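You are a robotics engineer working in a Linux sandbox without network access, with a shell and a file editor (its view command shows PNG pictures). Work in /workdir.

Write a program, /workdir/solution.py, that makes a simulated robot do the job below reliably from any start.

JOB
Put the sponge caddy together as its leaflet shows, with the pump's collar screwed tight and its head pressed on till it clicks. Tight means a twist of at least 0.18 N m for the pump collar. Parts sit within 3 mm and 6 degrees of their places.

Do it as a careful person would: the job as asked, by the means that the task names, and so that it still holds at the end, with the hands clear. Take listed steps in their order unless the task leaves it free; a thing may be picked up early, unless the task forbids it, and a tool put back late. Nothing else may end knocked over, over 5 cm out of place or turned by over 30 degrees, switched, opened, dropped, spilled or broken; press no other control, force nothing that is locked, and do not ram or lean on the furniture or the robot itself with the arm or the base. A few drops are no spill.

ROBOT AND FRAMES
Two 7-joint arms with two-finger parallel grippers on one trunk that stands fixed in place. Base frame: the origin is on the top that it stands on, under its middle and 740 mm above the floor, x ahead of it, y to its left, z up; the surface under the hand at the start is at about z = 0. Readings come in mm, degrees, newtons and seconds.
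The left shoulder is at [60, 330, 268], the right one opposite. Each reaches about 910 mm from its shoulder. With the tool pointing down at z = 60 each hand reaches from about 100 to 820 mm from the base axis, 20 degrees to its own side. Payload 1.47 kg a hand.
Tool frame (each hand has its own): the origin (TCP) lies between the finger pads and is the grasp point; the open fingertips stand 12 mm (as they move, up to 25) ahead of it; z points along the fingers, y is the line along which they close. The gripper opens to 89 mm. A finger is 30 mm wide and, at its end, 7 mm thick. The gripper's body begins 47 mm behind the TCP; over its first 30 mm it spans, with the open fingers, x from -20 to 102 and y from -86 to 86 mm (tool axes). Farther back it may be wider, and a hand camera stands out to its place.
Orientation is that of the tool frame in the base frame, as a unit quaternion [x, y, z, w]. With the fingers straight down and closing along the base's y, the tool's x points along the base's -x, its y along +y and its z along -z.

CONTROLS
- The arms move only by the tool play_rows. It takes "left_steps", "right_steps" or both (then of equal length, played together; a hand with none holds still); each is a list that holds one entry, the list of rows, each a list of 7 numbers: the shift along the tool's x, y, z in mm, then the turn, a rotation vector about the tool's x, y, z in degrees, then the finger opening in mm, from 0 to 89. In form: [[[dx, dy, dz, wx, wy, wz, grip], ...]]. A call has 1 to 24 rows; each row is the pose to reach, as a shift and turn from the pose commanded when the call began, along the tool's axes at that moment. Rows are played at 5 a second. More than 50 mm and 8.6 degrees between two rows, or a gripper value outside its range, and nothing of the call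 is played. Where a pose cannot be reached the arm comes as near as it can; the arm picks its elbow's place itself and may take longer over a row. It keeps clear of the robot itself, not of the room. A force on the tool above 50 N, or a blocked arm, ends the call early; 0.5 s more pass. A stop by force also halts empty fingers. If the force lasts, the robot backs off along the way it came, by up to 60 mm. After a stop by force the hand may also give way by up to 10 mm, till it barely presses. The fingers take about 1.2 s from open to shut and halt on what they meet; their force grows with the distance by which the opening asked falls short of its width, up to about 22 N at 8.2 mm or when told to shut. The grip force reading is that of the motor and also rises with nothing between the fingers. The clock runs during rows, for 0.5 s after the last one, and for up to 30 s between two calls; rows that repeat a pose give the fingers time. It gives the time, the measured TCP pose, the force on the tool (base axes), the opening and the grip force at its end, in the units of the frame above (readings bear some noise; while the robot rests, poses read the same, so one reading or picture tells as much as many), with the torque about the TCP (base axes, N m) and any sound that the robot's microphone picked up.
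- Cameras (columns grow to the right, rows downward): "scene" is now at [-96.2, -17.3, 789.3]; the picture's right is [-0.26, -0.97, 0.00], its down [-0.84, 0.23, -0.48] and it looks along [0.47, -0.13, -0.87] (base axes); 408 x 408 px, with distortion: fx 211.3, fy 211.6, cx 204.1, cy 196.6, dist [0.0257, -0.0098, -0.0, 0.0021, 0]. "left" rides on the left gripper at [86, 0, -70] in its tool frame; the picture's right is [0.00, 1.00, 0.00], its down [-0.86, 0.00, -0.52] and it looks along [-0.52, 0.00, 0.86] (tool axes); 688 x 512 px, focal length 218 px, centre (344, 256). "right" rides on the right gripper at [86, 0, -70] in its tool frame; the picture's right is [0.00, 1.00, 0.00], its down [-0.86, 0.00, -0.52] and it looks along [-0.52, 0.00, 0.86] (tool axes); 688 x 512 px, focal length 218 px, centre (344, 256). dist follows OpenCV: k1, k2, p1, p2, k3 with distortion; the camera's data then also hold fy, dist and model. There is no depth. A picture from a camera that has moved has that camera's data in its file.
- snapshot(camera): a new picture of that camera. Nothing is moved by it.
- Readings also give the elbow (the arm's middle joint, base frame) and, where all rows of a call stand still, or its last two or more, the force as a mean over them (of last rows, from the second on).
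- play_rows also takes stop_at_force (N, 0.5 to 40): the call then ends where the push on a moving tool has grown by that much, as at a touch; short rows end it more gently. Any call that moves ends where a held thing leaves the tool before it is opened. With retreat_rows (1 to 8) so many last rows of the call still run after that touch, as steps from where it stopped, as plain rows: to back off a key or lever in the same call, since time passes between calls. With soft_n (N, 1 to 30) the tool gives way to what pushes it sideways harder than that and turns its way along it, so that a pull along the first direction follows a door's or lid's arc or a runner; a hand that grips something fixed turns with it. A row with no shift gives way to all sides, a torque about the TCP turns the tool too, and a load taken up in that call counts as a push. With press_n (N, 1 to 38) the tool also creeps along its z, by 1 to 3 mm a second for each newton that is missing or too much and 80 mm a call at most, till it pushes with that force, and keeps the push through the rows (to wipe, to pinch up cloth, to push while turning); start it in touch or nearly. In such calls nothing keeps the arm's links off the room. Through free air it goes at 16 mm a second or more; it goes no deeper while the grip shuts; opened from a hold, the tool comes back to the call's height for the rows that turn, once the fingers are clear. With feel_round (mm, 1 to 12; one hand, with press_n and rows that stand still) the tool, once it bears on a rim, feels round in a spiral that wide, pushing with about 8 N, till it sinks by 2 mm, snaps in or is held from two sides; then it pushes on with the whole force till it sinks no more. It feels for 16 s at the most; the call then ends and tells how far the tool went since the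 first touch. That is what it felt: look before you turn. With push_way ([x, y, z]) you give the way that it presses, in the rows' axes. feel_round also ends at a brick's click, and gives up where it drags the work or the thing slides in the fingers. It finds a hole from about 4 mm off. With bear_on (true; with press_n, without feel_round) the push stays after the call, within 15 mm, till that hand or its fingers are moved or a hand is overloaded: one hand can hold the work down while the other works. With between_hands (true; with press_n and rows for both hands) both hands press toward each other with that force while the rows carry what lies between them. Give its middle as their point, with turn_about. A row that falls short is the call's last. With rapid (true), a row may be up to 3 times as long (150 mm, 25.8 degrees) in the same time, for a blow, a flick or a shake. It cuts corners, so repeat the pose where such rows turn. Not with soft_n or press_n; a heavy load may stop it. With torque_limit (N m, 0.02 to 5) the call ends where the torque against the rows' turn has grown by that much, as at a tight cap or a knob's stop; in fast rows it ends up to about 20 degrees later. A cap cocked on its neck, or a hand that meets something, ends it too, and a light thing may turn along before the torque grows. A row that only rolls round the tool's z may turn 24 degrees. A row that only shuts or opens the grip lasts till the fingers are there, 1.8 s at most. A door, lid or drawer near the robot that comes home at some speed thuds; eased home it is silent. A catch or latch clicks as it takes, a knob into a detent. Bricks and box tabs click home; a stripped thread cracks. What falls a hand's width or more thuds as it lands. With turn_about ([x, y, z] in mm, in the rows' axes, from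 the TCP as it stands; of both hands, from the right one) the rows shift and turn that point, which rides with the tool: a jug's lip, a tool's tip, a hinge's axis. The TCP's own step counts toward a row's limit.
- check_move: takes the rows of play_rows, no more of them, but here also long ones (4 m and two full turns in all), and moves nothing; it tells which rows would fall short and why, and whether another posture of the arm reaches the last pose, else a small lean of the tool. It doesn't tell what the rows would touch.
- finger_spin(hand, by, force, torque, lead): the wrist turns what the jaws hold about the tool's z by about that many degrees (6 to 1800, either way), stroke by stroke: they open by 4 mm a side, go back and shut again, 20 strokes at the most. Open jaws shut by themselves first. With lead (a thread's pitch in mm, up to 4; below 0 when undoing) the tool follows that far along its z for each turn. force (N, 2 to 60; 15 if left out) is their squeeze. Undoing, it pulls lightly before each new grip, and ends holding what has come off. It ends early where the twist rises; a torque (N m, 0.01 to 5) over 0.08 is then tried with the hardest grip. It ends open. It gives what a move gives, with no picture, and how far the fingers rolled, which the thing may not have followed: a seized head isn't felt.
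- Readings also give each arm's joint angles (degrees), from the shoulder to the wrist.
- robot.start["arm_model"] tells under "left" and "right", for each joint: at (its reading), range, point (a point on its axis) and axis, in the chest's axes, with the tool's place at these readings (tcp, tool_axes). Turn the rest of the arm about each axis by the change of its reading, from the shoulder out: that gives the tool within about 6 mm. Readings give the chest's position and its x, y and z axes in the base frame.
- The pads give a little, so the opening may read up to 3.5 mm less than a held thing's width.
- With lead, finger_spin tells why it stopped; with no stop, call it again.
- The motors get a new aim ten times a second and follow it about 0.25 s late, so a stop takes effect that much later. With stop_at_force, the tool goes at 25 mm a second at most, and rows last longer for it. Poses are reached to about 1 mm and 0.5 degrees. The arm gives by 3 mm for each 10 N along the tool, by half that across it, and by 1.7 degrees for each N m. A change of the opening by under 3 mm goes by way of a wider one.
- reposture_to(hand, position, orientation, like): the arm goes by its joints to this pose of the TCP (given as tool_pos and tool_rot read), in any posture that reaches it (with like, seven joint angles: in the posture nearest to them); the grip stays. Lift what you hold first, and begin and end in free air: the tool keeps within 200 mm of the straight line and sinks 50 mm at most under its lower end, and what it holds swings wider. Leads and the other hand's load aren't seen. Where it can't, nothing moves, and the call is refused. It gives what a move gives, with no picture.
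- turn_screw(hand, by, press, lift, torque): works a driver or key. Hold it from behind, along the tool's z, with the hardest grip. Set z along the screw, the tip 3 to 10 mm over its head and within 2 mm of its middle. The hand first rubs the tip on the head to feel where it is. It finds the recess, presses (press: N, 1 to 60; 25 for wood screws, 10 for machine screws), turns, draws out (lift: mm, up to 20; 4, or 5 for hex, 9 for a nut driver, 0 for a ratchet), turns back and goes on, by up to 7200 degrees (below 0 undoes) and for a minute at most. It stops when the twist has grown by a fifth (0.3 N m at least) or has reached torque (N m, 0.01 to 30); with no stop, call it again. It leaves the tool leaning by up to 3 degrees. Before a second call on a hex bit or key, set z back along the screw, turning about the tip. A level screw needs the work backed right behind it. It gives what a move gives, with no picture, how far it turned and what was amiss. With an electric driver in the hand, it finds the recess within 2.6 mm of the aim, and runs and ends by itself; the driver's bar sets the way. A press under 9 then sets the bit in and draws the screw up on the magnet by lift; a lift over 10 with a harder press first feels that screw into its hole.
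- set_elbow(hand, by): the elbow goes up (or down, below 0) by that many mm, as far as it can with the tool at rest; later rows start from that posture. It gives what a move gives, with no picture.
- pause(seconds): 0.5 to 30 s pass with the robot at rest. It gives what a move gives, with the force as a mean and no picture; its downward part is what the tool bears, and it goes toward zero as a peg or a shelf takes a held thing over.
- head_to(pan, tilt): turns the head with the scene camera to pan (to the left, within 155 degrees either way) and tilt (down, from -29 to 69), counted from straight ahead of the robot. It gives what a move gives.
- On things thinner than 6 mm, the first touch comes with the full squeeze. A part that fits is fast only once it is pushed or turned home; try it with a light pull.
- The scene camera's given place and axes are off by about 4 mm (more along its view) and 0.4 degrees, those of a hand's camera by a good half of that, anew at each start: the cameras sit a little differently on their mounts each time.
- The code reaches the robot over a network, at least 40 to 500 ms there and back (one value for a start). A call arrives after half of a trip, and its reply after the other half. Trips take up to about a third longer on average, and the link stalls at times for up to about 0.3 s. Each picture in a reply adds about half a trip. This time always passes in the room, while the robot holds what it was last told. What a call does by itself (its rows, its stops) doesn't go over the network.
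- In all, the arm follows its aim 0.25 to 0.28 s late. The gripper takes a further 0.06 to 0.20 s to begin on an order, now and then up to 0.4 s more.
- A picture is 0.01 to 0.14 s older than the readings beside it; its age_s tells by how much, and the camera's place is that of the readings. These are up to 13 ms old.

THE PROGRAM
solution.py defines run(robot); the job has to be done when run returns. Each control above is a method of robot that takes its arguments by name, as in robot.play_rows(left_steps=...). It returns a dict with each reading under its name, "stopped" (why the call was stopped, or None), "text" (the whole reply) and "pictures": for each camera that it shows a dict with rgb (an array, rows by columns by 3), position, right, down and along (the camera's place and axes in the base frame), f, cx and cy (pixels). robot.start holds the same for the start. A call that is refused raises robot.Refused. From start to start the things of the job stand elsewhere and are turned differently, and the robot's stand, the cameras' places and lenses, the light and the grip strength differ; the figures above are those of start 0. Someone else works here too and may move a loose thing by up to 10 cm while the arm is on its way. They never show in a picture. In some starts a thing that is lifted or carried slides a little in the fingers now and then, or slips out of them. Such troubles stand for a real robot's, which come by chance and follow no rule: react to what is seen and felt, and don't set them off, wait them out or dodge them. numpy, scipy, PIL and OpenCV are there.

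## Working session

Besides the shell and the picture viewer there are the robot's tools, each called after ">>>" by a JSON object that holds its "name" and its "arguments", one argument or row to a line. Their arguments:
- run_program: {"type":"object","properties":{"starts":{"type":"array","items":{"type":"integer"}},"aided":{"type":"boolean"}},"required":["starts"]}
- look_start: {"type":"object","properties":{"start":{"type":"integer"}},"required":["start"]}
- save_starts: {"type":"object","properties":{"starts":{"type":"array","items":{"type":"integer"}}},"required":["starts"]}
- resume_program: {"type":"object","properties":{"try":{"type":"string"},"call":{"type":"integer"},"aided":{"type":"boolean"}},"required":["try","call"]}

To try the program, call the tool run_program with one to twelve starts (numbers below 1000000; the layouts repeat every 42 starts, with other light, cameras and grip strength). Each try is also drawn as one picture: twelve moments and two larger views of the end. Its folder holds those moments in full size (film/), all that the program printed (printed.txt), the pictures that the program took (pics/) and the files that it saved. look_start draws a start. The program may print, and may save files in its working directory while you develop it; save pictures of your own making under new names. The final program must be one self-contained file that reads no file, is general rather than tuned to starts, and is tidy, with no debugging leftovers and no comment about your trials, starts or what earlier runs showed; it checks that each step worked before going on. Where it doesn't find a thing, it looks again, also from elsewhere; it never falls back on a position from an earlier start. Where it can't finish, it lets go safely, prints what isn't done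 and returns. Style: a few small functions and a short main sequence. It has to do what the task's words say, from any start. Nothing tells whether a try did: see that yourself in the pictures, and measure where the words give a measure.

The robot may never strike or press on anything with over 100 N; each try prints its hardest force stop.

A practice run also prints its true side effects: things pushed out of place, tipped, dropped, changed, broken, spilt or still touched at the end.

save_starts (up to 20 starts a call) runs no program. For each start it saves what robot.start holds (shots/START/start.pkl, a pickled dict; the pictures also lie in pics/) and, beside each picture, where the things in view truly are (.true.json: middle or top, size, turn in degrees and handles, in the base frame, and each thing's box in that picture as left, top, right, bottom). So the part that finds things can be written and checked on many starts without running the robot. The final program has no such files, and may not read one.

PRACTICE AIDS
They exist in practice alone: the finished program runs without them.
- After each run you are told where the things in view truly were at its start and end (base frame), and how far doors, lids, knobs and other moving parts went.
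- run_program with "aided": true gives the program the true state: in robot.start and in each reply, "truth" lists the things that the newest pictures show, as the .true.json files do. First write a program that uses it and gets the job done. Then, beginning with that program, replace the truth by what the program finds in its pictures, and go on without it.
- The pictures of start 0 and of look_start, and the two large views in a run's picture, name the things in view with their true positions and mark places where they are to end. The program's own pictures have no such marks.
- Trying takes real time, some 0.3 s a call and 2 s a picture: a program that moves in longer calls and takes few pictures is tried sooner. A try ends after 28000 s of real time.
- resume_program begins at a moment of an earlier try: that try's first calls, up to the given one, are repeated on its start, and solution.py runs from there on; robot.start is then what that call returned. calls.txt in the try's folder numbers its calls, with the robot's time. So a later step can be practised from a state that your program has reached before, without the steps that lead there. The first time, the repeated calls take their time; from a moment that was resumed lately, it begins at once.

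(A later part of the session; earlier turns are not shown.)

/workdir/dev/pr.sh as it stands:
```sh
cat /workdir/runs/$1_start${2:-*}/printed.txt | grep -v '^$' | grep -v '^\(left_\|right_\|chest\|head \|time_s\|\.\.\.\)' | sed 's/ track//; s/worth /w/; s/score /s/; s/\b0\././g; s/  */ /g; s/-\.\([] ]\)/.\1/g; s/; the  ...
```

```bash
cd /workdir/dev; bash pr.sh 026 9 400 | awk '/===== grid/{f=1} f' | grep -v 'base w' | head -112 | cut -c1-200 | grep -v "^plan\|hard to see"
```

```text
===== grid
[35] grid w1.00 [.67 .61 .56] s0.77 [. .1 . ] [. . -.1]
gripped grid 12.1 [-.5 -.2 .1]
[37] grid w0.78 [.7 .62 .58] s0.50 [-.4 .1 -.3] [. .2 -.1]
[39] grid w0.78 [.71 .64 .46] s0.44 [ .1 . .2] [ . .1 . ]
insert grid [-.5 .2 .1] [-.3 .1 -.1] True 
[41] grid w0.70 [.62 .51 .44] s0.70 [. .5 -.3] [-.1 -.5 . ]
===== divider
[42] divider w0.81 [.58 .55 .52] s0.70 [ .8 .2 . ] [. . .4]
gripped divider 4.2 [ .6 . -.2]
[44] divider w0.56 [.67 .64 .55] s0.61 [. .1 . ] [-.2 .1 .2]
[46] divider w0.56 [.64 .67 .6 ] s0.64 [-1.8 -.1 -2.9] [-.9 .8 -.1]
insert divider [ .4 -.2 3.4] [-.3 -.5 1.2] True 
felt [-1.4 -1.8 2.6] [-3. -.8 6.4] {'stopped': None, 'the right tool went since the first touch': [-1.8, -2.0, -.5]}
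insert divider [-.2 . 2.7] [-1.6 . .3] True 
felt [-2.3 -4.4 2.7] [ .4 -.9 5.6] {'stopped': None, 'the right tool went since the first touch': [-2.4, -4.6, -.3]}
insert divider [-.2 -.4 2.8] [2.2 . .5] True 
[48] divider w0.61 [.63 .67 .62] s0.76 [-2.3 -.2 .6] [ .5 -3.7 -.1]
[50] divider w0.55 [.68 .67 .57] s0.77 [-.3 -.1 . ] [ .1 -.3 . ]
insert divider [-1.2 .3 23.4] [-.8 -.2 1.2] True 
felt [-1.1 1.1 22.4] [1. .5 4.5] {'stopped': None, 'the right tool went since the first touch': [-.2, .9, -.6]}
insert divider [-.8 -.2 22.3] [-1.1 -.6 2. ] True 
felt [-4. 1.3 3.9] [-.4 -.2 -.2] {'stopped': 'it sank and bears again, or is held from two sides, 'the right tool went since the first touch': [-4.0, 1.2, -18.3], 'stopped in row 1 (right hand)': 'it 
insert divider [.1 . 3.8] [-.4 -.3 .2] True 
[52] divider w0.53 [.64 .61 .47] s0.71 [ .1 -.1 . ] [ . . .]
[54] divider w0.53 [.68 .63 .56] s0.73 [-.1 . . ] [ .1 -.1 .1]
insert divider [ .2 . 22.1] [-.6 -.3 1.4] True 
felt [-.5 .8 21.1] [ .5 -1.9 4.1] {'stopped': None, 'the right tool went since the first touch': [-.2, .6, -.7]}
insert divider [-.5 -.2 20.5] [-.3 .3 -.8] True 
felt [-5. -2.3 18.7] [-.1 -.4 4.2] {'stopped': None, 'the right tool went since the first touch': [-4.7, -3.1, -1.5]}
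insert divider [ .2 .1 18.8] [ 1.6 -1.2 1.1] True 
the divider does not go in; trying again
[56] divider w0.53 [.75 .69 .62] s0.75 [-.1 .1 . ] [. . .1]
[58] divider w0.53 [.71 .66 .56] s0.76 [-.1 .1 . ] [.1 . . ]
insert divider [ .4 .3 19.7] [-.4 -.4 .7] True 
felt [-3.3 1.5 18.5] [-2.3 -2.1 5.9] {'stopped': None, 'the right tool went since the first touch': [-3.4, .9, -.9]}
insert divider [-.2 .4 18.1] [-.7 -.1 .2] True 
felt [-3.5 1.6 6.4] [ .4 .5 -.2] {'stopped': 'it sank and bears again, or is held from two sides, 'the right tool went since the first touch': [-3.9, .8, -11.7], 'stopped in row 1 (right hand)': 'it s
insert divider [ . . 5.9] [ 1.9 -.3 -1.7] True 
[60] divider w0.53 [.65 .62 .59] s0.67 [ .3 -.1 . ] [ .1 .3 . ]
[62] divider w0.55 [.63 .63 .62] s0.77 [2. .1 1.1] [.3 4.2 . ]
insert divider [-.4 .2 19.6] [-.2 .8 .1] True 
felt [-2.3 .7 1.5] [ 1. -.1 . ] {'stopped': 'it sank and bears again, or is held from two sides, 'the right tool went since the first touch': [-1.9, .1, -18.1], 'stopped in row 1 (right hand)': 'it sa
insert divider [. .1 1.5] [-.5 .2 .7] True 
[64] divider w0.84 [.67 .65 .63] s0.70 [-.3 -.1 . ] [. . .1]
===== flask
[65] flask w1.00 [.63 .57 .52] s0.72 [ .5 -.7 . ] [. . .]
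gripped flask 51.5 [ .6 -.5 1.2]
[67] flask w0.89 [.63 .57 .51] s0.67 [-.1 .3 .2] [ . -.3 . ]
[69] flask w0.91 [.66 .56 .47] s0.68 [. -.1 .1] [.1 .1 . ]
insert flask [-.2 -.5 -.5] [.6 .8 .2] True 
[71] flask w0.78 [.64 .58 .54] s0.72 [-.6 .2 -.5] [ .1 .3 . ]
===== pump
[72] pump w0.66 [.57 .51 .47] s0.71 [ . -.7 . ] [ . . .]
gripped pump 15.9 [.6 .2 1.1]
[74] flask w0.75 [.49 .27 .41] s0.67 [-.1 -.4 . ] [. . .]
[75] pump w0.70 [.56 .56 .41] s0.31 [.5 .2 .5] [ .2 -.4 . ]
[77] flask w0.73 [.51 .45 .43] s0.67 [ .1 -.3 . ] [. . .]
[78] pump w0.70 [.54 .58 .54] s0.44 [-1.5 .3 3.9] [ .2 -.1 . ]
[80] flask w0.70 [.6 .54 .49] s0.63 [ .2 -.1 . ] [ . . .]
[81] pump w0.55 [.58 .51 .48] s0.35 [-.2 .1 . ] [ .1 -.4 . ]
insert pump [ . .2 -1.2] [-.6 -.2 .6] True 
[83] flask w0.64 [.58 .53 .28] s0.66 [.3 .1 . ] [ . . .]
[84] pump w0.66 [.56 .55 .51] s0.65 [.3 .2 . ] [-.3 .4 . ]
===== collar
[85] collar w1.00 [.55 .5 .44] s0.67 [. .4 . ] [. . .]
gripped collar 35.2 [.8 .7 .2]
[87] pump w0.59 [.54 .48 .39] s0.54 [.6 .6 . ] [. . .]
[88] collar w0.75 [.67 .62 .57] s0.64 [ .1 -.2 -.1] [ . -.1 . ]
[90] pump w0.45 [.56 .33 .47] s0.57 [.3 .4 . ] [. . .]
[91] collar w0.75 [.7 .62 .57] s0.60 [. -.1 -.2] [. . .]
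[93] pump w0.33 [.54 .45 .44] s0.49 [ . . .] [ . . .]
[94] collar w0.70 [.74 .65 .62] s0.65 [-.1 -.2 -.3] [. .1 . ]
insert collar [-.4 -1. .8] [.5 .9 .7] True 
[96] pump w0.41 [.36 .53 .49] s0.48 [-.7 -1.3 . ] [. . .]
[97] collar w0.72 [.59 .58 .38] s0.65 [ .2 -.1 .9] [-.1 .1 . ]
screw 1.9 left [ 67. 25. . 121. -98. 41. -42.] [ 28. -11. . 145. . 47. 42.] 0
[98] flask w0.44 [.5 .46 .4 ] s0.66 [ .7 -.6 . ] [ . . .]
[99] collar w0.73 [.57 .49 .46] s0.66 [-1.3 .3 . ] [ . . .]
spin {'stopped': 'the twist at the wrist rose to the torque asked for', 'fingers rolled': 41.0, 'strokes': 2} [ 387.4 -169. 142.4] [.06 .09 .11] 52.3
===== head
[100] head w1.00 [.66 .59 .54] s0.75 [ .1 1. . ] [. . -.6]
gripped head 26.8 [-1.4 .5 .8]
[102] pump w0.56 [.48 .48 .44] s0.49 [-.7 1.1 . ] [. . .]
[103] head w0.84 [.59 .52 .45] s0.66 [.2 .3 .1] [. -.7 -.2]
[105] pump w0.42 [.45 .4 .28] s0.49 [.4 .2 . ] [. . .]
[106] head w0.84 [.58 .51 .5 ] s0.64 [-.1 .1 -.2] [. -.1 -.1]
insert head [ 1.5 -2.7 .3] [-2.5 2.8 17.1] False snap
[108] pump w0.16 [.2 .23 .2 ] s0.46 [3.3 5.1 . ] [. . .]
[109] head w1.00 [.19 .54 .5 ] s0.67 [-2.2 -5.8 -4.1] [-2.4 .7 .4]
the head does not sit right; trying again
[110] head w1.00 [.58 .52 .49] s0.72 [.1 . . ] [. . .2]
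gripped head 27.0 [ .2 -.6 .5]
[112] pump w0.58 [.27 .23 .28] s0.40 [31.1 1.5 .1] [ .1 .1 . ]
[113] head w0.84 [.45 .56 .46] s0.58 [ 1.5 .3 -3.3] [-.7 -1.7 .3]
stopped before entry [ .1 -.1 27.6] [ .1 -.1 .8]
[115] pump w0.56 [.21 .26 .34] s0.33 [27.8 .2 . ] [-.1 -.1 . ]
[116] head w0.86 [.57 .53 .49] s0.57 [ .1 . -.1] [. .2 . ]
stopped before entry [ . -1. 27.2] [1.3 .1 1.6]
[118] pump w0.56 [.24 .25 .35] s0.36 [27.9 1.4 .1] [ . .2 . ]
[119] head w0.84 [.59 .53 .49] s0.55 [ .2 -.2 -.2] [. .1 .1]
stopped before entry [-.9 .2 27.8] [ .2 -.1 1.3]
the head does not go in; trying again
```

```bash
cd /workdir; ls; ls dev; wc -l dev/s[0-9]_*.py
```

```text
dev
pics
runs
shots
solution.py
start0
a.png
am27.py
cal27.pkl
cam.py
col.pkl
col.py
ds.py
ds_24_21.pkl
ds_24_9.pkl
dv.py
ed.py
fake.py
kin0.py
kin1.py
kin_t.py
leaf.png
lib0.py
mk.sh
mk0.sh
off.py
offall.sh
old_s1.txt
old_s2.txt
old_s2_stereo.txt
old_s4.txt
p1.py
p2.py
p3.py
p4.py
p5.py
pl0.png
pl1.png
pl2.png
plan.py
pr.sh
rec.py
s0_head.py
s1_shapes.py
s2_vision.py
s3_arm.py
s4_scene.py
s5_plan.py
s6_cell.py
s7_job.py
s8_main.py
sc0.png
sc1.png
sc2.png
sc3.png
t1.py
t10.py
t11.py
t12.py
t13.py
t14.py
t15.py
t16.py
t17.py
t18.py
t19.py
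t2.py
t20.py
t3.py
t4.py
t5.py
t6.py
t7.py
t8.py
t9.py
tr.py
truth.txt
why.py
  138 dev/s0_head.py
  261 dev/s1_shapes.py
  277 dev/s2_vision.py
  162 dev/s3_arm.py
  195 dev/s4_scene.py
  195 dev/s5_plan.py
  160 dev/s6_cell.py
  312 dev/s7_job.py
  145 dev/s8_main.py
 1845 total
```

```bash
cd /workdir; cat dev/s0_head.py dev/s1_shapes.py dev/s2_vision.py
```

```text
"""Puts the sponge caddy together in the order of its leaflet.

The hand cameras find the parts by matching edge and colour models. Every move is checked against a
height map of the table before it is made. Each part is looked at again before it is gripped, in the
fingers, and in its place. Lengths are in mm and angles in degrees; a pose is a 4 x 4 matrix.
"""
from dataclasses import dataclass
from functools import cache, cached_property
from itertools import product

import cv2
import numpy as np
from scipy import ndimage
from scipy.spatial.transform import Rotation

UP = np.array([0.0, 0.0, 1.0])
NOWHERE = np.zeros((0, 3))
CHANCE = np.random.default_rng(0)


class Failed(Exception):
    """A step did not work."""


class Missing(Failed):
    """A thing has to be looked for."""

    def __init__(self, thing, why):
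        super().__init__(f"the {thing.name} {why}")
        thing.lost = True


# ---------------------------------------------------------------- poses

def pose(xyz=(0, 0, 0), yaw=0.0, rot=None):
    """One pose, or many if the arguments are arrays."""
    rot = spin(UP, yaw) if rot is None else rot
    out = np.zeros(np.broadcast_shapes(np.shape(xyz)[:-1], np.shape(rot)[:-2]) + (4, 4))
    out[..., :3, :3], out[..., :3, 3], out[..., 3, 3] = rot, xyz, 1
    return out


def spin(axis, angle):
    """The rotation about a unit axis, for one angle or an array of them."""
    k = np.cross(np.eye(3), axis)
    a = np.radians(angle)[..., None, None]
    return np.eye(3) + np.sin(a) * k + (1 - np.cos(a)) * (k @ k)


def rotation(vector):
    vector = np.asarray(vector, float)
    return Rotation.from_rotvec(vector.reshape(-1, 3), degrees=True).as_matrix().reshape(vector.shape + (3,))


def rotvec(matrix):
    return Rotation.from_matrix(matrix).as_rotvec(degrees=True)


def tidy(matrix):
    """The rotation nearest to a matrix with rounded entries."""
    return Rotation.from_matrix(matrix).as_matrix()


def aligning(goal, way):
    """The least rotation that turns one direction into the goal."""
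    return Rotation.align_vectors([goal], [way])[0].as_matrix()


def inv(frame):
    return np.linalg.inv(frame)


def apply(frame, points):
    return np.atleast_2d(points) @ np.swapaxes(frame[..., :3, :3], -1, -2) + frame[..., None, :3, 3]


def shifted(frame, by):
    return pose(by) @ frame


def nudged(frame, steps, basis):
    """The frame shifted and turned by steps (..., 6) along and about the axes of the pose basis."""
    return basis @ pose(steps[..., :3], rot=rotation(steps[..., 3:])) @ inv(basis) @ frame


def apart(first, second):
    """The distance and the angle between two poses."""
    return norm(first[:3, 3] - second[:3, 3]), norm(rotvec(first[:3, :3].T @ second[:3, :3]))


def between(first, second, share):
    turn = rotation(share * rotvec(first[:3, :3].T @ second[:3, :3]))
    return pose(first[:3, 3] + share * (second - first)[:3, 3], rot=first[:3, :3] @ turn)


def downward(yaw, tilt=0.0):
    """The tool pointing down with its camera toward yaw, then its fingers tilted toward the camera's side."""
    return spin(UP, yaw) @ np.diag([1.0, -1, -1]) @ spin((0, 1, 0), tilt)


def yaw_of(frame):
    return np.degrees(np.arctan2(frame[..., 1, 0] - frame[..., 0, 1], frame[..., 0, 0] + frame[..., 1, 1]))


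def wrap(angle, period=360):
    return (angle + period / 2) % period - period / 2


def norm(vectors):
    return np.linalg.norm(vectors, axis=-1)


def unit(vectors):
    return vectors / np.maximum(norm(vectors), 1e-9)[..., None]


def lattice(*axes):
    return np.stack(np.meshgrid(*axes, indexing="ij"), -1).reshape(-1, len(axes)).astype(float)


def span(reach, step):
    count = int(round(reach / step))
    return step * np.arange(-count, count + 1)


def divide(low, high, step):
    count = max(1, int(round((high - low) / step)))
    return low + (np.arange(count) + 0.5) * (high - low) / count


def thinned(points, step):
    """The first point in each cube of this size."""
    return points[np.unique(np.floor(points / step) @ (1e8, 1e4, 1), return_index=True)[1]]


def some(points, count):
    """So many of the points, evenly picked."""
    return points[((np.arange(count) + 0.5) * len(points) / count).astype(int)]


# ---------------------------------------------------------------- shapes

@dataclass
class Box:
    x: tuple
    y: tuple
    z: tuple

    def corners(self):
        return lattice(self.x, self.y, self.z)

    def holds(self, points):
        low, high = np.transpose([self.x, self.y, self.z])
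        return np.all((points > low) & (points < high), -1)

    def skin(self, step):
        limits = [self.x, self.y, self.z]
        points = lattice(*[np.linspace(low, high, int(np.ceil((high - low) / step)) + 1) for low, high in limits])
        return points[~self.holds(points)]

    def creases(self, step):
        limits = [self.x, self.y, self.z]
        for axis, way in enumerate(np.eye(3)):
            along = divide(*limits[axis], step)
            for corner in lattice(*[(0,) if k == axis else limits[k] for k in range(3)]):
                yield corner + along[:, None] * way, np.tile(way, (len(along), 1))

    def contours(self, eye, step):
        return ()


class Turned:
    """A turned body: an outline of (radius, height) pairs round the z axis of its frame."""

    def __init__(self, outline, frame=np.eye(4)):
        self.outline, self.frame = np.array(outline, float), frame

    def corners(self):
        radius, heights = self.outline[:, 0].max(), self.outline[:, 1]
        return apply(self.frame, lattice((-radius, radius), (-radius, radius), (heights.min(), heights.max())))

    def holds(self, points):
        local = apply(inv(self.frame), points)
        radius, height = np.hypot(local[..., 0], local[..., 1]), local[..., 2]
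        inside = np.zeros(radius.shape, bool)
        for (r0, z0), (r1, z1) in zip(self.outline, np.roll(self.outline, -1, 0)):
            if z0 != z1:
                inside ^= ((z0 > height) != (z1 > height)) & (radius < r0 + (height - z0) * (r1 - r0) / (z1 - z0))
        return inside

    def creases(self, step):
        ways = unit(np.roll(self.outline, -1, 0) - self.outline)
        for (radius, height), bend in zip(self.outline, np.sum(ways * np.roll(ways, 1, 0), 1)):
            if radius > 0 and bend < 0.8:
                a = divide(0, 2 * np.pi, min(step / radius, 0.4))
                ring = np.column_stack([radius * np.cos(a), radius * np.sin(a), np.full(len(a), height)])
                yield apply(self.frame, ring), unit(np.cross(UP, ring)) @ self.frame[:3, :3].T

    def contours(self, eye, step):
        """Where the sight lines from the eye graze the outside."""
        eye = apply(inv(self.frame), eye)[0]
        for start, end in zip(self.outline, self.outline[1:]):
            way = unit(end - start)
            if way[1] > 0.1:
                radius, height = (start + divide(0, norm(end - start), step)[:, None] * way).T
                cos = (start[0] + way[0] / way[1] * (eye[2] - start[1])) / max(np.hypot(*eye[:2]), 1e-6)
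                for side in (-1, 1) if abs(cos) < 0.97 else ():
                    a = np.arctan2(eye[1], eye[0]) + side * np.arccos(cos)
                    out = np.array([np.cos(a), np.sin(a), 0])
                    yield (apply(self.frame, radius[:, None] * out + height[:, None] * UP),
                           np.tile(self.frame[:3, :3] @ (way[0] * out + way[1] * UP), (len(radius), 1)))


def joined(pieces):
    pieces = list(pieces) or [(NOWHERE, NOWHERE)]
    return np.vstack([piece[0] for piece in pieces]), np.vstack([piece[1] for piece in pieces])


def rod(start, end, radius):
    way = np.subtract(end, start, dtype=float)
    return Turned([(0, 0), (radius, 0), (radius, norm(way)), (0, norm(way))], pose(start, rot=aligning(way, UP)))


def tube(x, y, inner, outer, z):
    return Turned([(inner, z[0]), (outer, z[0]), (outer, z[1]), (inner, z[1])], pose((x, y, 0)))


class Shape:
    """A rigid thing made of solids. It looks the same after a turn by period about z (0: after any).

    Its first paint is the one at the point mark. When it has fallen over, one of the directions lies is up."""

    def __init__(self, paints, solids, period=360, mark=None, lies=()):
        self.paints, self.solids, self.period, self.lies = tuple(paints.split()), solids, period, lies
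        corners = np.vstack([solid.corners() for solid in solids])
        self.low, self.high = corners.min(0), corners.max(0)
        self.middle, self.size = (self.low + self.high) / 2, self.high - self.low
        self.mark = self.middle if mark is None else np.array(mark, float)
        self.step = np.clip(self.size.max() / 30, 2, 4)
        self.sketched = {}

    def twin(self, frame, like):
        """Of the poses that look the same as this one, the one nearest to like."""
        turn = yaw_of(inv(frame) @ like)
        return frame @ pose(yaw=turn - wrap(turn, self.period) if self.period else turn)

    def twins(self, frame):
        """Poses that look the same as this one; of a round thing on its side, one has a level y axis."""
        first = np.degrees(np.arctan2(frame[2, 1], frame[2, 0])) if not self.period and frame[2, 2] < 0.99 else 0
        return frame @ pose(yaw=first + np.arange(0, 360, self.period or 15))

    def holds(self, points):
        return np.any([solid.holds(points) for solid in self.solids], 0)

    @cached_property
    def cells(self):
        """Which cubic millimetres are filled, with an empty border."""
        cells = np.zeros(np.ceil(self.size).astype(int) + 2, bool)
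        for solid in self.solids:
            corners = solid.corners() - self.low + 1
            block = tuple(slice(int(a), int(np.ceil(b))) for a, b in zip(corners.min(0), corners.max(0)))
            cells[block] |= solid.holds(np.moveaxis(np.mgrid[block], 0, -1) + self.low - 0.499)
        return cells

    @cached_property
    def core(self):
        return ndimage.minimum_filter(self.cells, 3)

    @cached_property
    def filling(self):
        return np.argwhere(self.cells) + self.low - 0.5

    @cached_property
    def skin(self):
        return thinned(np.argwhere(self.cells & ~self.core) + self.low - 0.5, 1.4)

    @cached_property
    def hull(self):
        """A few points that stand for the whole thing when it is checked against obstacles."""
        return thinned(np.vstack([self.creases[0], self.skin]), np.clip(self.size.max() / 12, 6, 12))

    @cached_property
    def creases(self):
        """Points on the sharp edges and the edges' directions there."""
        points, ways = joined(crease for solid in self.solids for crease in solid.creases(self.step))
        first = np.where(np.abs(ways[:, 2:]) > 0.9, (1.0, 0, 0), unit(np.cross(ways, UP)))
        second = np.cross(ways, first)
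        around = np.radians(np.arange(15, 360, 30))
        filled = sum(self.holds(points + 0.3 * (np.cos(a) * first + np.sin(a) * second)) * 1 for a in around)
        sharp = (filled > 0) & (filled < 12) & (filled != 6)
        return points[sharp], ways[sharp]

    @cached_property
    def rests(self):
        """The poses in which the thing can be on a table, upright first."""
        points = np.vstack([self.creases[0], self.skin])
        return [np.eye(4)] + [pose((0, 0, -min(points @ unit(up))), rot=aligning(UP, up)) for up in np.array(self.lies)]

    def edges(self, eye):
        """The edge points that can be seen from the eye (in the shape's frame), and their directions."""
        points, ways = joined([self.creases, *(line for solid in self.solids for line in solid.contours(eye, self.step))])
        seen = ~self.hides(points, eye)
        return points[seen], ways[seen]

    def hides(self, points, eye):
        """Whether the shape lies between each point and the eye."""
        ways = unit(eye - points) + 1e-9
        cuts = np.sort([(self.low - points) / ways, (self.high - points) / ways], 0)
        near, far = np.maximum(cuts[0].max(1), 0.5), np.minimum(cuts[1].min(1), norm(eye - points))
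        hidden = near < far
        if hidden.any():
            along = np.linspace(near[hidden], far[hidden], int((far - near).max()) + 2).T
            samples = points[hidden, None] + along[..., None] * ways[hidden, None]
            index = tuple(np.moveaxis((samples - self.low + 1).astype(int), -1, 0))
            deep = self.core[index].any(1)
            unsure = self.cells[index] & ~deep[:, None]
            unsure[unsure] = self.holds(samples[unsure])
            hidden[hidden] = deep | unsure.any(1)
        return hidden

    def sketch(self, direction):
        """How it looks from one of DIRECTIONS: points on edges, a step along them, inside and just outside."""
        if direction not in self.sketched:
            eye = self.middle + 300 * DIRECTIONS[direction]
            points, ways = self.edges(eye)
            aside = 4 * unit(np.cross(ways, eye - points))
            beside = np.vstack([points + aside, points - aside])
            outside = beside[~self.hides(2 * beside - eye, eye)]
            self.sketched[direction] = np.vstack([some(points, EDGES), some(points + ways, EDGES),
                                                  some(self.filling, PATCHES), some(outside, PATCHES)], dtype="f4")
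        return self.sketched[direction]


EDGES, PATCHES = 64, 28
SIDE, TOP = (1, 0, 0), (0, 0, -1)
DIRECTIONS = unit(Box((-1, 1), (-1, 1), (-1, 1)).skin(0.4))

BASE = Shape("cream", [
    Box((-113.6, 113.6), (-50.1, 51), (2.3, 7.6)),
    *[Box(x, (-50.1, 50.1), (7.6, 54)) for x in ((-48.9, -43.2), (43.2, 48.9))],
    *[Box(x, (-50.1, 36), (7.6, 26.5)) for x in ((-43.2, -39.1), (39.1, 43.2))],
    *[Box(x, y, (low, 54)) for x in ((-43.2, 19.3), (24.7, 43.2)) for y, low in (((36, 50.1), 7.6), ((-50.1, -36), 26.1))],
    Box((19.3, 24.7), (41.3, 50.1), (7.6, 54)), Box((19.3, 24.7), (-50.1, -41.3), (26.1, 54)),
    Box((19.3, 24.7), (36, 41.3), (7.6, 30)), Box((19.3, 24.7), (-41.3, -36), (26.1, 30)),
    *[Turned([(26.9, 7.6), (31, 7.6), (31, 35.8), (28.5, 35.8), (26.9, 34.3)], pose((x, 0, 0))) for x in (-81.5, 81.5)],
    *[tube(x, 40.6, 4.8, 8.5, (7.6, 36)) for x in (-98, 98)]])
PAN = Shape("slate", [
    Box((-38.1, 38.1), (-28.7, 55), (0.7, 3.2)), Box((-35.1, 35.1), (52.7, 55), (3.2, 12.7)),
    *[Box(x, (-28.7, 55), (3.2, 12.7)) for x in ((-38.1, -35.1), (35.1, 38.1))], Box((-37.5, 37.5), (55, 56.5), (2.4, 10.9)),
    Box((-43.8, 43.8), (-32.6, -28.7), (0.7, 20.8)), Box((-6.7, 6.7), (-56, -32.6), (1.2, 18.8))],
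    mark=(0, 12, 8), lies=[(0, -0.09, -1)])
GRID = Shape("steel slate", [Box((-42, 42), (-35, 35), (0, 3.7)), Box((-5.2, 5.2), (-11, 11), (3.7, 31.9))], 180,
             mark=(0, 0, 3), lies=[(0, -0.78, -0.63), (0.62, 0, -0.78)])
DIVIDER = Shape("teal", [Box((-2, 2), (-40, 40), (0, 50))], 180, lies=[SIDE])
FLASK = Shape("amber", [Turned([(0, 0), (24.5, 0), (26, 1.5), (26, 85.5), (22, 91.5), (13.5, 96.5), (13.5, 111.8),
                                (10.2, 111.8), (10.2, 90), (0, 90)])], 0, lies=[SIDE])
< truncated lines 357-393 >
...p - 9))
            + pair((-16, 16), (half + 2, half + 24), (tip - 58, tip - 39)),
            pair((-16, 16), (max(half - 12, 0), half + 42), (-90, tip - 56))
            + [Box((-22, 22), (-45, 45), (-77, -47)), Box((-40, 40), (-55, 55), (-130, -62))])


CAMERA_BOX = Box((40, 116), (-23, 23), (-115, -55))


# ---------------------------------------------------------------- pictures

FLAT = np.array([1, 1, 0.01, 0.01, 0.01, 1])  # how a thing that stands on the table can move
PAINTS = {  # warmth, greenness and brightness against the table top, each as (middle, spread)
    "cream": ((0.0, 0.06), (0.01, 0.03), (-0.2, 0.7)), "white": ((-0.03, 0.06), (0.0, 0.03), (0.0, 0.45)),
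    "mat": ((-0.35, 0.06), (-0.01, 0.025), (-0.5, 0.5)), "slate": ((-0.33, 0.08), (-0.02, 0.03), (-1.3, 0.4)),
    "black": ((-0.3, 0.14), (-0.02, 0.04), (-1.7, 0.45)), "steel": ((-0.1, 0.08), (-0.01, 0.03), (-0.5, 0.5)),
    "wood": ((0.32, 0.08), (0.03, 0.03), (-0.7, 0.6)), "bristle": ((0.25, 0.12), (0.11, 0.05), (-1.2, 0.5)),
    "amber": ((0.95, 0.25), (0.0, 0.09), (-1.1, 0.6)), "teal": ((-1.0, 0.3), (0.43, 0.14), (-1.2, 0.9)),
    "red": ((0.95, 0.3), (-0.45, 0.2), (-1.1, 0.6))}


def shades(rgb):
    red, green, blue = np.moveaxis(np.log(rgb + np.float32(6)), -1, 0)
    return np.stack([red - blue, green - (red + blue) / 2, (red + green + blue) / 3], -1)


def blurred(image, sigma):
    return cv2.GaussianBlur(image, (0, 0), sigma) if sigma else image


def stated_pose(picture):
    return pose(picture["position"], rot=tidy(np.column_stack([picture["right"], picture["down"], picture["along"]])))


class Camera:
    """A hand camera: its stated place on the tool, the measured error of that place, and its colour cast."""

    def __init__(self, picture, tool):
        self.mount = inv(tool) @ stated_pose(picture)
        self.error = np.zeros(6)
        seen = shades(picture["rgb"][:420:4, ::4]).reshape(-1, 3)
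        self.table_shade = np.median(seen[seen[:, 2] > np.percentile(seen[:, 2], 60)], 0)

    def takes_in(self, tools, points):
        """What share of the points is in the picture and clear of the hand, at each pose of the tool."""
        across, down, depth = np.moveaxis(apply(inv(tools @ self.mount), points), -1, 0)
        lowest = np.minimum(0.05 * depth + 0.6 * np.abs(across), 0.7 * depth)
        return np.mean((np.abs(across) < 1.45 * depth) & (down > -1.1 * depth) & (down < lowest), -1)


class View:
    """One picture of a hand camera."""

    def __init__(self, picture, camera, opening):
        self.camera, self.stated, self.opening = camera, stated_pose(picture), opening
        self.focal, self.centre = float(picture["f"]), np.float32([picture["cx"], picture["cy"]]) - 0.5
        self.tool = self.stated @ inv(camera.mount)
        self.rgb = np.asarray(picture["rgb"], np.uint8)
        self.size = self.rgb.shape[1::-1]
        self.kept = {}

    @property
    def frame(self):
        return self.stated @ pose(self.camera.error[:3], rot=rotation(self.camera.error[3:]))

    @property
    def eye(self):
        return self.frame[:3, 3]

    def pixels(self, local):
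        return local[..., :2] * (self.focal / np.maximum(local[..., 2:], 1)) + self.centre

    def project(self, points):
        return self.pixels(apply(inv(self.frame), points))

    def spots(self, local):
        """The flat index of the pixel that shows each point (camera frame); outside ones fall on the border."""
        pixels = (self.pixels(local) + 0.5).astype(np.int32)
        return pixels[..., 1].clip(0, self.size[1] - 1) * self.size[0] + pixels[..., 0].clip(0, self.size[0] - 1)

    def shows(self, points, cover):
        local = apply(inv(self.frame), points)
        return (local[..., 2] > 10) & (local[..., 2] < cover.take(self.spots(local)))

    def read(self, image, pixels):
        flat = pixels.reshape(len(pixels), -1, 2).astype(np.float32)
        out = cv2.remap(image, flat, None, cv2.INTER_CUBIC, borderMode=cv2.BORDER_REPLICATE)
        return out.reshape(pixels.shape[:-1] + image.shape[2:])

    @cached_property
    def smooth(self):
        return blurred(self.rgb.astype(np.float32), 0.6)

    @cached_property
    def own_cover(self):
        """How far the camera can see in each pixel before it meets its own hand or the picture's border."""
        depth = np.pad(np.full(np.subtract(self.size, 6)[::-1], 9999, np.float32), 3)
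        for box in sum(hand_boxes(self.opening), [])[::-1]:
            local = apply(inv(self.frame) @ self.tool, box.skin(10))
            outline = cv2.convexHull(self.pixels(local[local[:, 2] > 5]).astype(np.int32))
            depth = np.minimum(depth, cv2.fillConvexPoly(np.full_like(depth, 9999), outline, local[:, 2].mean()))
        return cv2.erode(depth, np.ones((3, 3)))

    def cover(self, things):
        """The same with these things in the way as well."""
        depth = np.full(self.size[::-1], 9999, np.float32)
        for thing in things:
            local = apply((inv(self.frame) @ thing.pose).astype("f4"), thing.shape.skin.astype("f4"))
            local = local[local[:, 2] > 10]
            np.minimum.at(depth.reshape(-1), self.spots(local), local[:, 2] + np.float32(5))
        return np.minimum(cv2.erode(depth, np.ones((3, 3))), self.own_cover)

    def likeness(self, paints):
        """How well each pixel's colour fits one of the paints, from 0 to 1."""
        if paints not in self.kept:
            shade = shades(self.smooth) - self.camera.table_shade
            shade[..., 0] += 0.16 * shade[..., 2]  # shadows are warmer
            misfit = np.min([np.square((shade - model[0]) / model[1]).sum(-1)
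                             for model in (np.float32(PAINTS[paint]).T for paint in paints)], 0)
            self.kept[paints] = 1 / (1 + np.square(misfit / 4))
        return self.kept[paints]

    def grain(self, blur):
        """The edge at each pixel as a complex number: its clearness, at twice its direction's angle."""
        if blur not in self.kept:
            image = np.log(self.smooth + 15)
            across, down = (cv2.Sobel(image, cv2.CV_32F, *order) / 8 for order in ((1, 0), (0, 1)))
            edge = np.square(down - 1j * across).sum(-1)
            edge /= np.abs(edge) + 0.004
            self.kept[blur] = (1 + blur / 4) * (blurred(edge.real.copy(), blur) + 1j * blurred(edge.imag.copy(), blur))
        return self.kept[blur]


def rate(shape, frames, looks, slack=0.0):
    """How well the looks, each a view with its cover, bear out the shape at each pose, from 0 to 1.

    Edges count if they are within about slack mm. Also gives how many views' worth of the shape were seen."""
    total, worth = np.zeros(len(frames)), np.zeros(len(frames))
    for view, cover in looks:
        placed = (inv(view.frame) @ frames).astype("f4")
        middles = apply(placed, shape.middle)[:, 0]
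        margins = 0.3 * norm(shape.size) * view.focal / norm(middles)[:, None]
        inside = np.flatnonzero(np.all(np.abs(view.pixels(middles) - view.centre) < view.centre + margins, 1))
        for chosen in np.array_split(inside, len(inside) // 2000 + 1) if len(inside) else ():
            toward = -(middles[chosen, None] @ placed[chosen, :3, :3])[:, 0]
            directions, which = np.unique(np.argmax(toward @ DIRECTIONS.T, 1), return_inverse=True)
            local = apply(placed[chosen], np.array([shape.sketch(direction) for direction in directions])[which])
            blur = min(round(slack * view.focal / np.median(norm(middles[inside]))), 4)
            score, share = rate_sketches(view, cover, local, shape.paints, blur)
            total[chosen] += share * score
            worth[chosen] += share
    return total / (worth + 0.1 * np.sqrt(len(looks))), worth


def rate_sketches(view, cover, local, paints, blur):
    spots = view.spots(local)
    seen = (local[..., 2] > 10) & (local[..., 2] < cover.take(spots))

    def mean(values, part):
        return np.sum(values * seen[:, part], 1) / (seen[:, part].sum(1) + 1)

    edges, inside, outside = slice(0, EDGES), slice(-2 * PATCHES, -PATCHES), slice(-PATCHES, None)
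    along = (view.pixels(local[:, EDGES:2 * EDGES]) - view.pixels(local[:, edges])).view(np.complex64)[..., 0]
    agreement = (view.grain(blur).take(spots[:, edges]) * along.conj() / (along + 1e-6)).real
    likeness = view.likeness(paints).take(spots[:, inside.start:])
    colour = mean(likeness[:, :PATCHES], inside) - 0.5 * mean(likeness[:, PATCHES:], outside)
    return 0.65 * mean(agreement, edges) + 0.35 * colour, seen[:, edges].mean(1)


def improve(shape, frames, looks, spread, basis=None):
    """The best pose near any of these, and its rating. Spread: how far to try along and about the axes of basis."""
    for scale in (1, 0.7, 0.5, 0.3, 0.2, 0.1):
        steps = CHANCE.normal(size=(len(frames), max(30, 300 // len(frames)), 6)) * spread * scale
        steps[:, 0] = 0
        tried = nudged(frames[:, None], steps, pose(apply(frames, shape.middle)) if basis is None else basis)
        scores = rate(shape, tried.reshape(-1, 4, 4), looks, 0.5 * scale * min(*spread[:2], 6))[0].reshape(len(frames), -1)
        best = np.argsort(-scores.max(1))[:max(1, len(frames) * 2 // 3)]
        frames = tried[best, scores[best].argmax(1)]
    scores = rate(shape, frames, looks)[0]
    return frames[scores.argmax()], scores.max()


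def polish(shape, frame, looks):
    """The best pose on the table within a good part of the shape's size from this one, and its rating."""
    level = pose(apply(frame, shape.middle)[0], yaw_of(frame))
    reach = np.abs(inv(level) @ frame)[:3, :3] @ shape.size / 5
    for scale in (1, 0.5, 0.2):
        frame, score = improve(shape, frame[None], looks, scale * FLAT * (*reach, 0, 0, 8), level)
    return frame, score


def support(shape, frame, looks):
    """How well the looks bear out all the edges that they should show of the shape at this pose, from 0 to 1."""
    total, count = 0, 20
    for view, cover in looks:
        points, ways = visible_edges(shape, frame, view, cover)
        points, ahead = view.project(apply(frame, points)), view.project(apply(frame, points + ways))
        along, (columns, rows) = (ahead - points) @ (1, 1j), (points + 0.5).astype(int).T
        total += np.sum(view.grain(0)[rows, columns] * along.conj() / (along + 1e-6)).real
        count += len(points)
    return total / count


def visible_edges(shape, frame, view, cover):
    points, ways = shape.edges(apply(inv(frame), view.eye)[0])
    seen = view.shows(apply(frame, points), cover)
    return points[seen], ways[seen]


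def likely_spots(shape, height, looks, area, free):
    """The free points at this height over the area where the views show the shape's first paint among edges."""
    radius = np.clip(np.sort(shape.size)[1] / 2, 15, 35)
    points = lattice(*area, [height])
    total, worth = 0, 0.5
    for view, cover in looks:
        blur = radius * view.focal / max(view.eye[2] - height, 100)
        image = (0.3 + blurred(view.likeness(shape.paints[:1]), blur / 3)) * blurred(np.abs(view.grain(0)), blur)
        seen = view.shows(points, cover)
        total, worth = total + seen * np.sqrt(image.take(view.spots(apply(inv(view.frame), points)))), worth + seen
    merit = (free(points) * total / worth).reshape(len(area[0]), -1)
    peaks = np.flatnonzero(merit == ndimage.maximum_filter(merit, int(radius / 2.5)))
    peaks = peaks[np.argsort(-merit.take(peaks))[:round(110 / np.sqrt(shape.size.max()))]]
    around = span(15 + 0.6 * radius, 3.2 + radius / 12)
    return (points[peaks, None] + lattice(around, around, [0])).reshape(-1, 3)


def guesses(shape, rest, looks, area, free):
    """The most promising poses in which the shape lies on the table like this, on ground that is free."""
    mark = apply(rest, shape.mark)[0]
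    period = shape.period if abs(rest[2, 2]) > 0.99 else 360
    yaws = np.arange(0, period or 1, np.clip(1500 / shape.size.max(), 7.5, 20))
    spots = likely_spots(shape, mark[2], looks, area, free)
    frames = (pose(spots[:, None], yaws) @ shifted(rest, -mark)).reshape(-1, 4, 4)
    frames = frames[free(apply(frames, some(shape.filling, 30))).mean(1) > 0.9]
    frames = frames[np.argsort(-rate(shape, frames, looks, 2 + shape.size.max() / 60)[0])[:600]]
    return frames[np.sort(np.unique(np.round(frames[:, :2] / (0.4, 0.4, 0.4, 15)), axis=0, return_index=True)[1])[:24]]


def edge_offsets(view, points, normals, reach):
    """How far along its normal (pixels) the best picture edge lies from each point, and how clear it is."""
    steps = span(reach + 1, 0.25)
    line = view.project(points)[:, None] + steps[:, None] * normals[:, None]
    aside = 0.8 * normals[:, None, ::-1] * (1, -1)
    colours = sum(view.read(view.smooth, line + k * aside) for k in (-1, 0, 1)) / 3
    slope = norm(colours[:, 4:] - colours[:, :-4])
    clear = np.tanh(slope / (0.12 * (colours.mean((1, 2))[:, None] + 25)))
    steps = steps[3:-3]
    peak = (slope[:, 1:-1] >= slope[:, :-2]) & (slope[:, 1:-1] > slope[:, 2:])
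    merit = peak * clear[:, 1:-1] * np.exp(-0.5 * (steps / (0.7 * reach)) ** 2)
    best, rows = merit.argmax(1), np.arange(len(points))
    before, at, after = (slope[rows, best + k] for k in range(3))
    fraction = np.clip(0.5 * (before - after) / np.minimum(before - 2 * at + after, -1e-6), -0.5, 0.5)
    return steps[best] + 0.25 * fraction, (merit[rows, best] > 0) * clear[rows, best + 1]


def pixel_slopes(view, points, normals, basis):
    """How many pixels each point moves along its normal per step along and about the axes of basis."""
    local = apply(inv(view.frame), points)
    slope = np.column_stack([normals, -np.sum(normals * local[:, :2], 1) / local[:, 2]]) * view.focal / local[:, 2:]
    slope = slope @ view.frame[:3, :3].T @ basis[:3, :3]
    return np.hstack([slope, np.radians(np.cross(apply(inv(basis), points), slope))])


MAT = np.array([355.0, 610.0])


def find_mat(views):
    """The pose of the work mat's middle, its x axis pointing away from the robot."""
    best = pose((400, 0, 0))
    for reach, step, turns in ((700, 8, span(88, 4)), (420, 2.5, span(3, 0.4))):
        floor, found = lattice(span(reach, step), span(reach, step), [0]), []
        for frame in best @ pose(yaw=turns):
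            points, evidence = apply(frame, floor), 0
            for view in views:
                mat, table = (view.likeness((paint,)).take(view.spots(apply(inv(view.frame), points)))
                              for paint in ("mat", "cream"))
                evidence = evidence + view.shows(points, view.own_cover) * (mat - 0.5 * table - 0.1)
            sums = cv2.blur(evidence.reshape(len(span(reach, step)), -1), tuple(np.int32(MAT[::-1] / step) | 1),
                            borderType=cv2.BORDER_CONSTANT)
            found.append((sums.max(), frame @ pose(floor[sums.argmax()])))
        score, best = max(found, key=lambda entry: entry[0])
    if score < 0.1:
        raise Failed("the work mat was not found")
    return best
```

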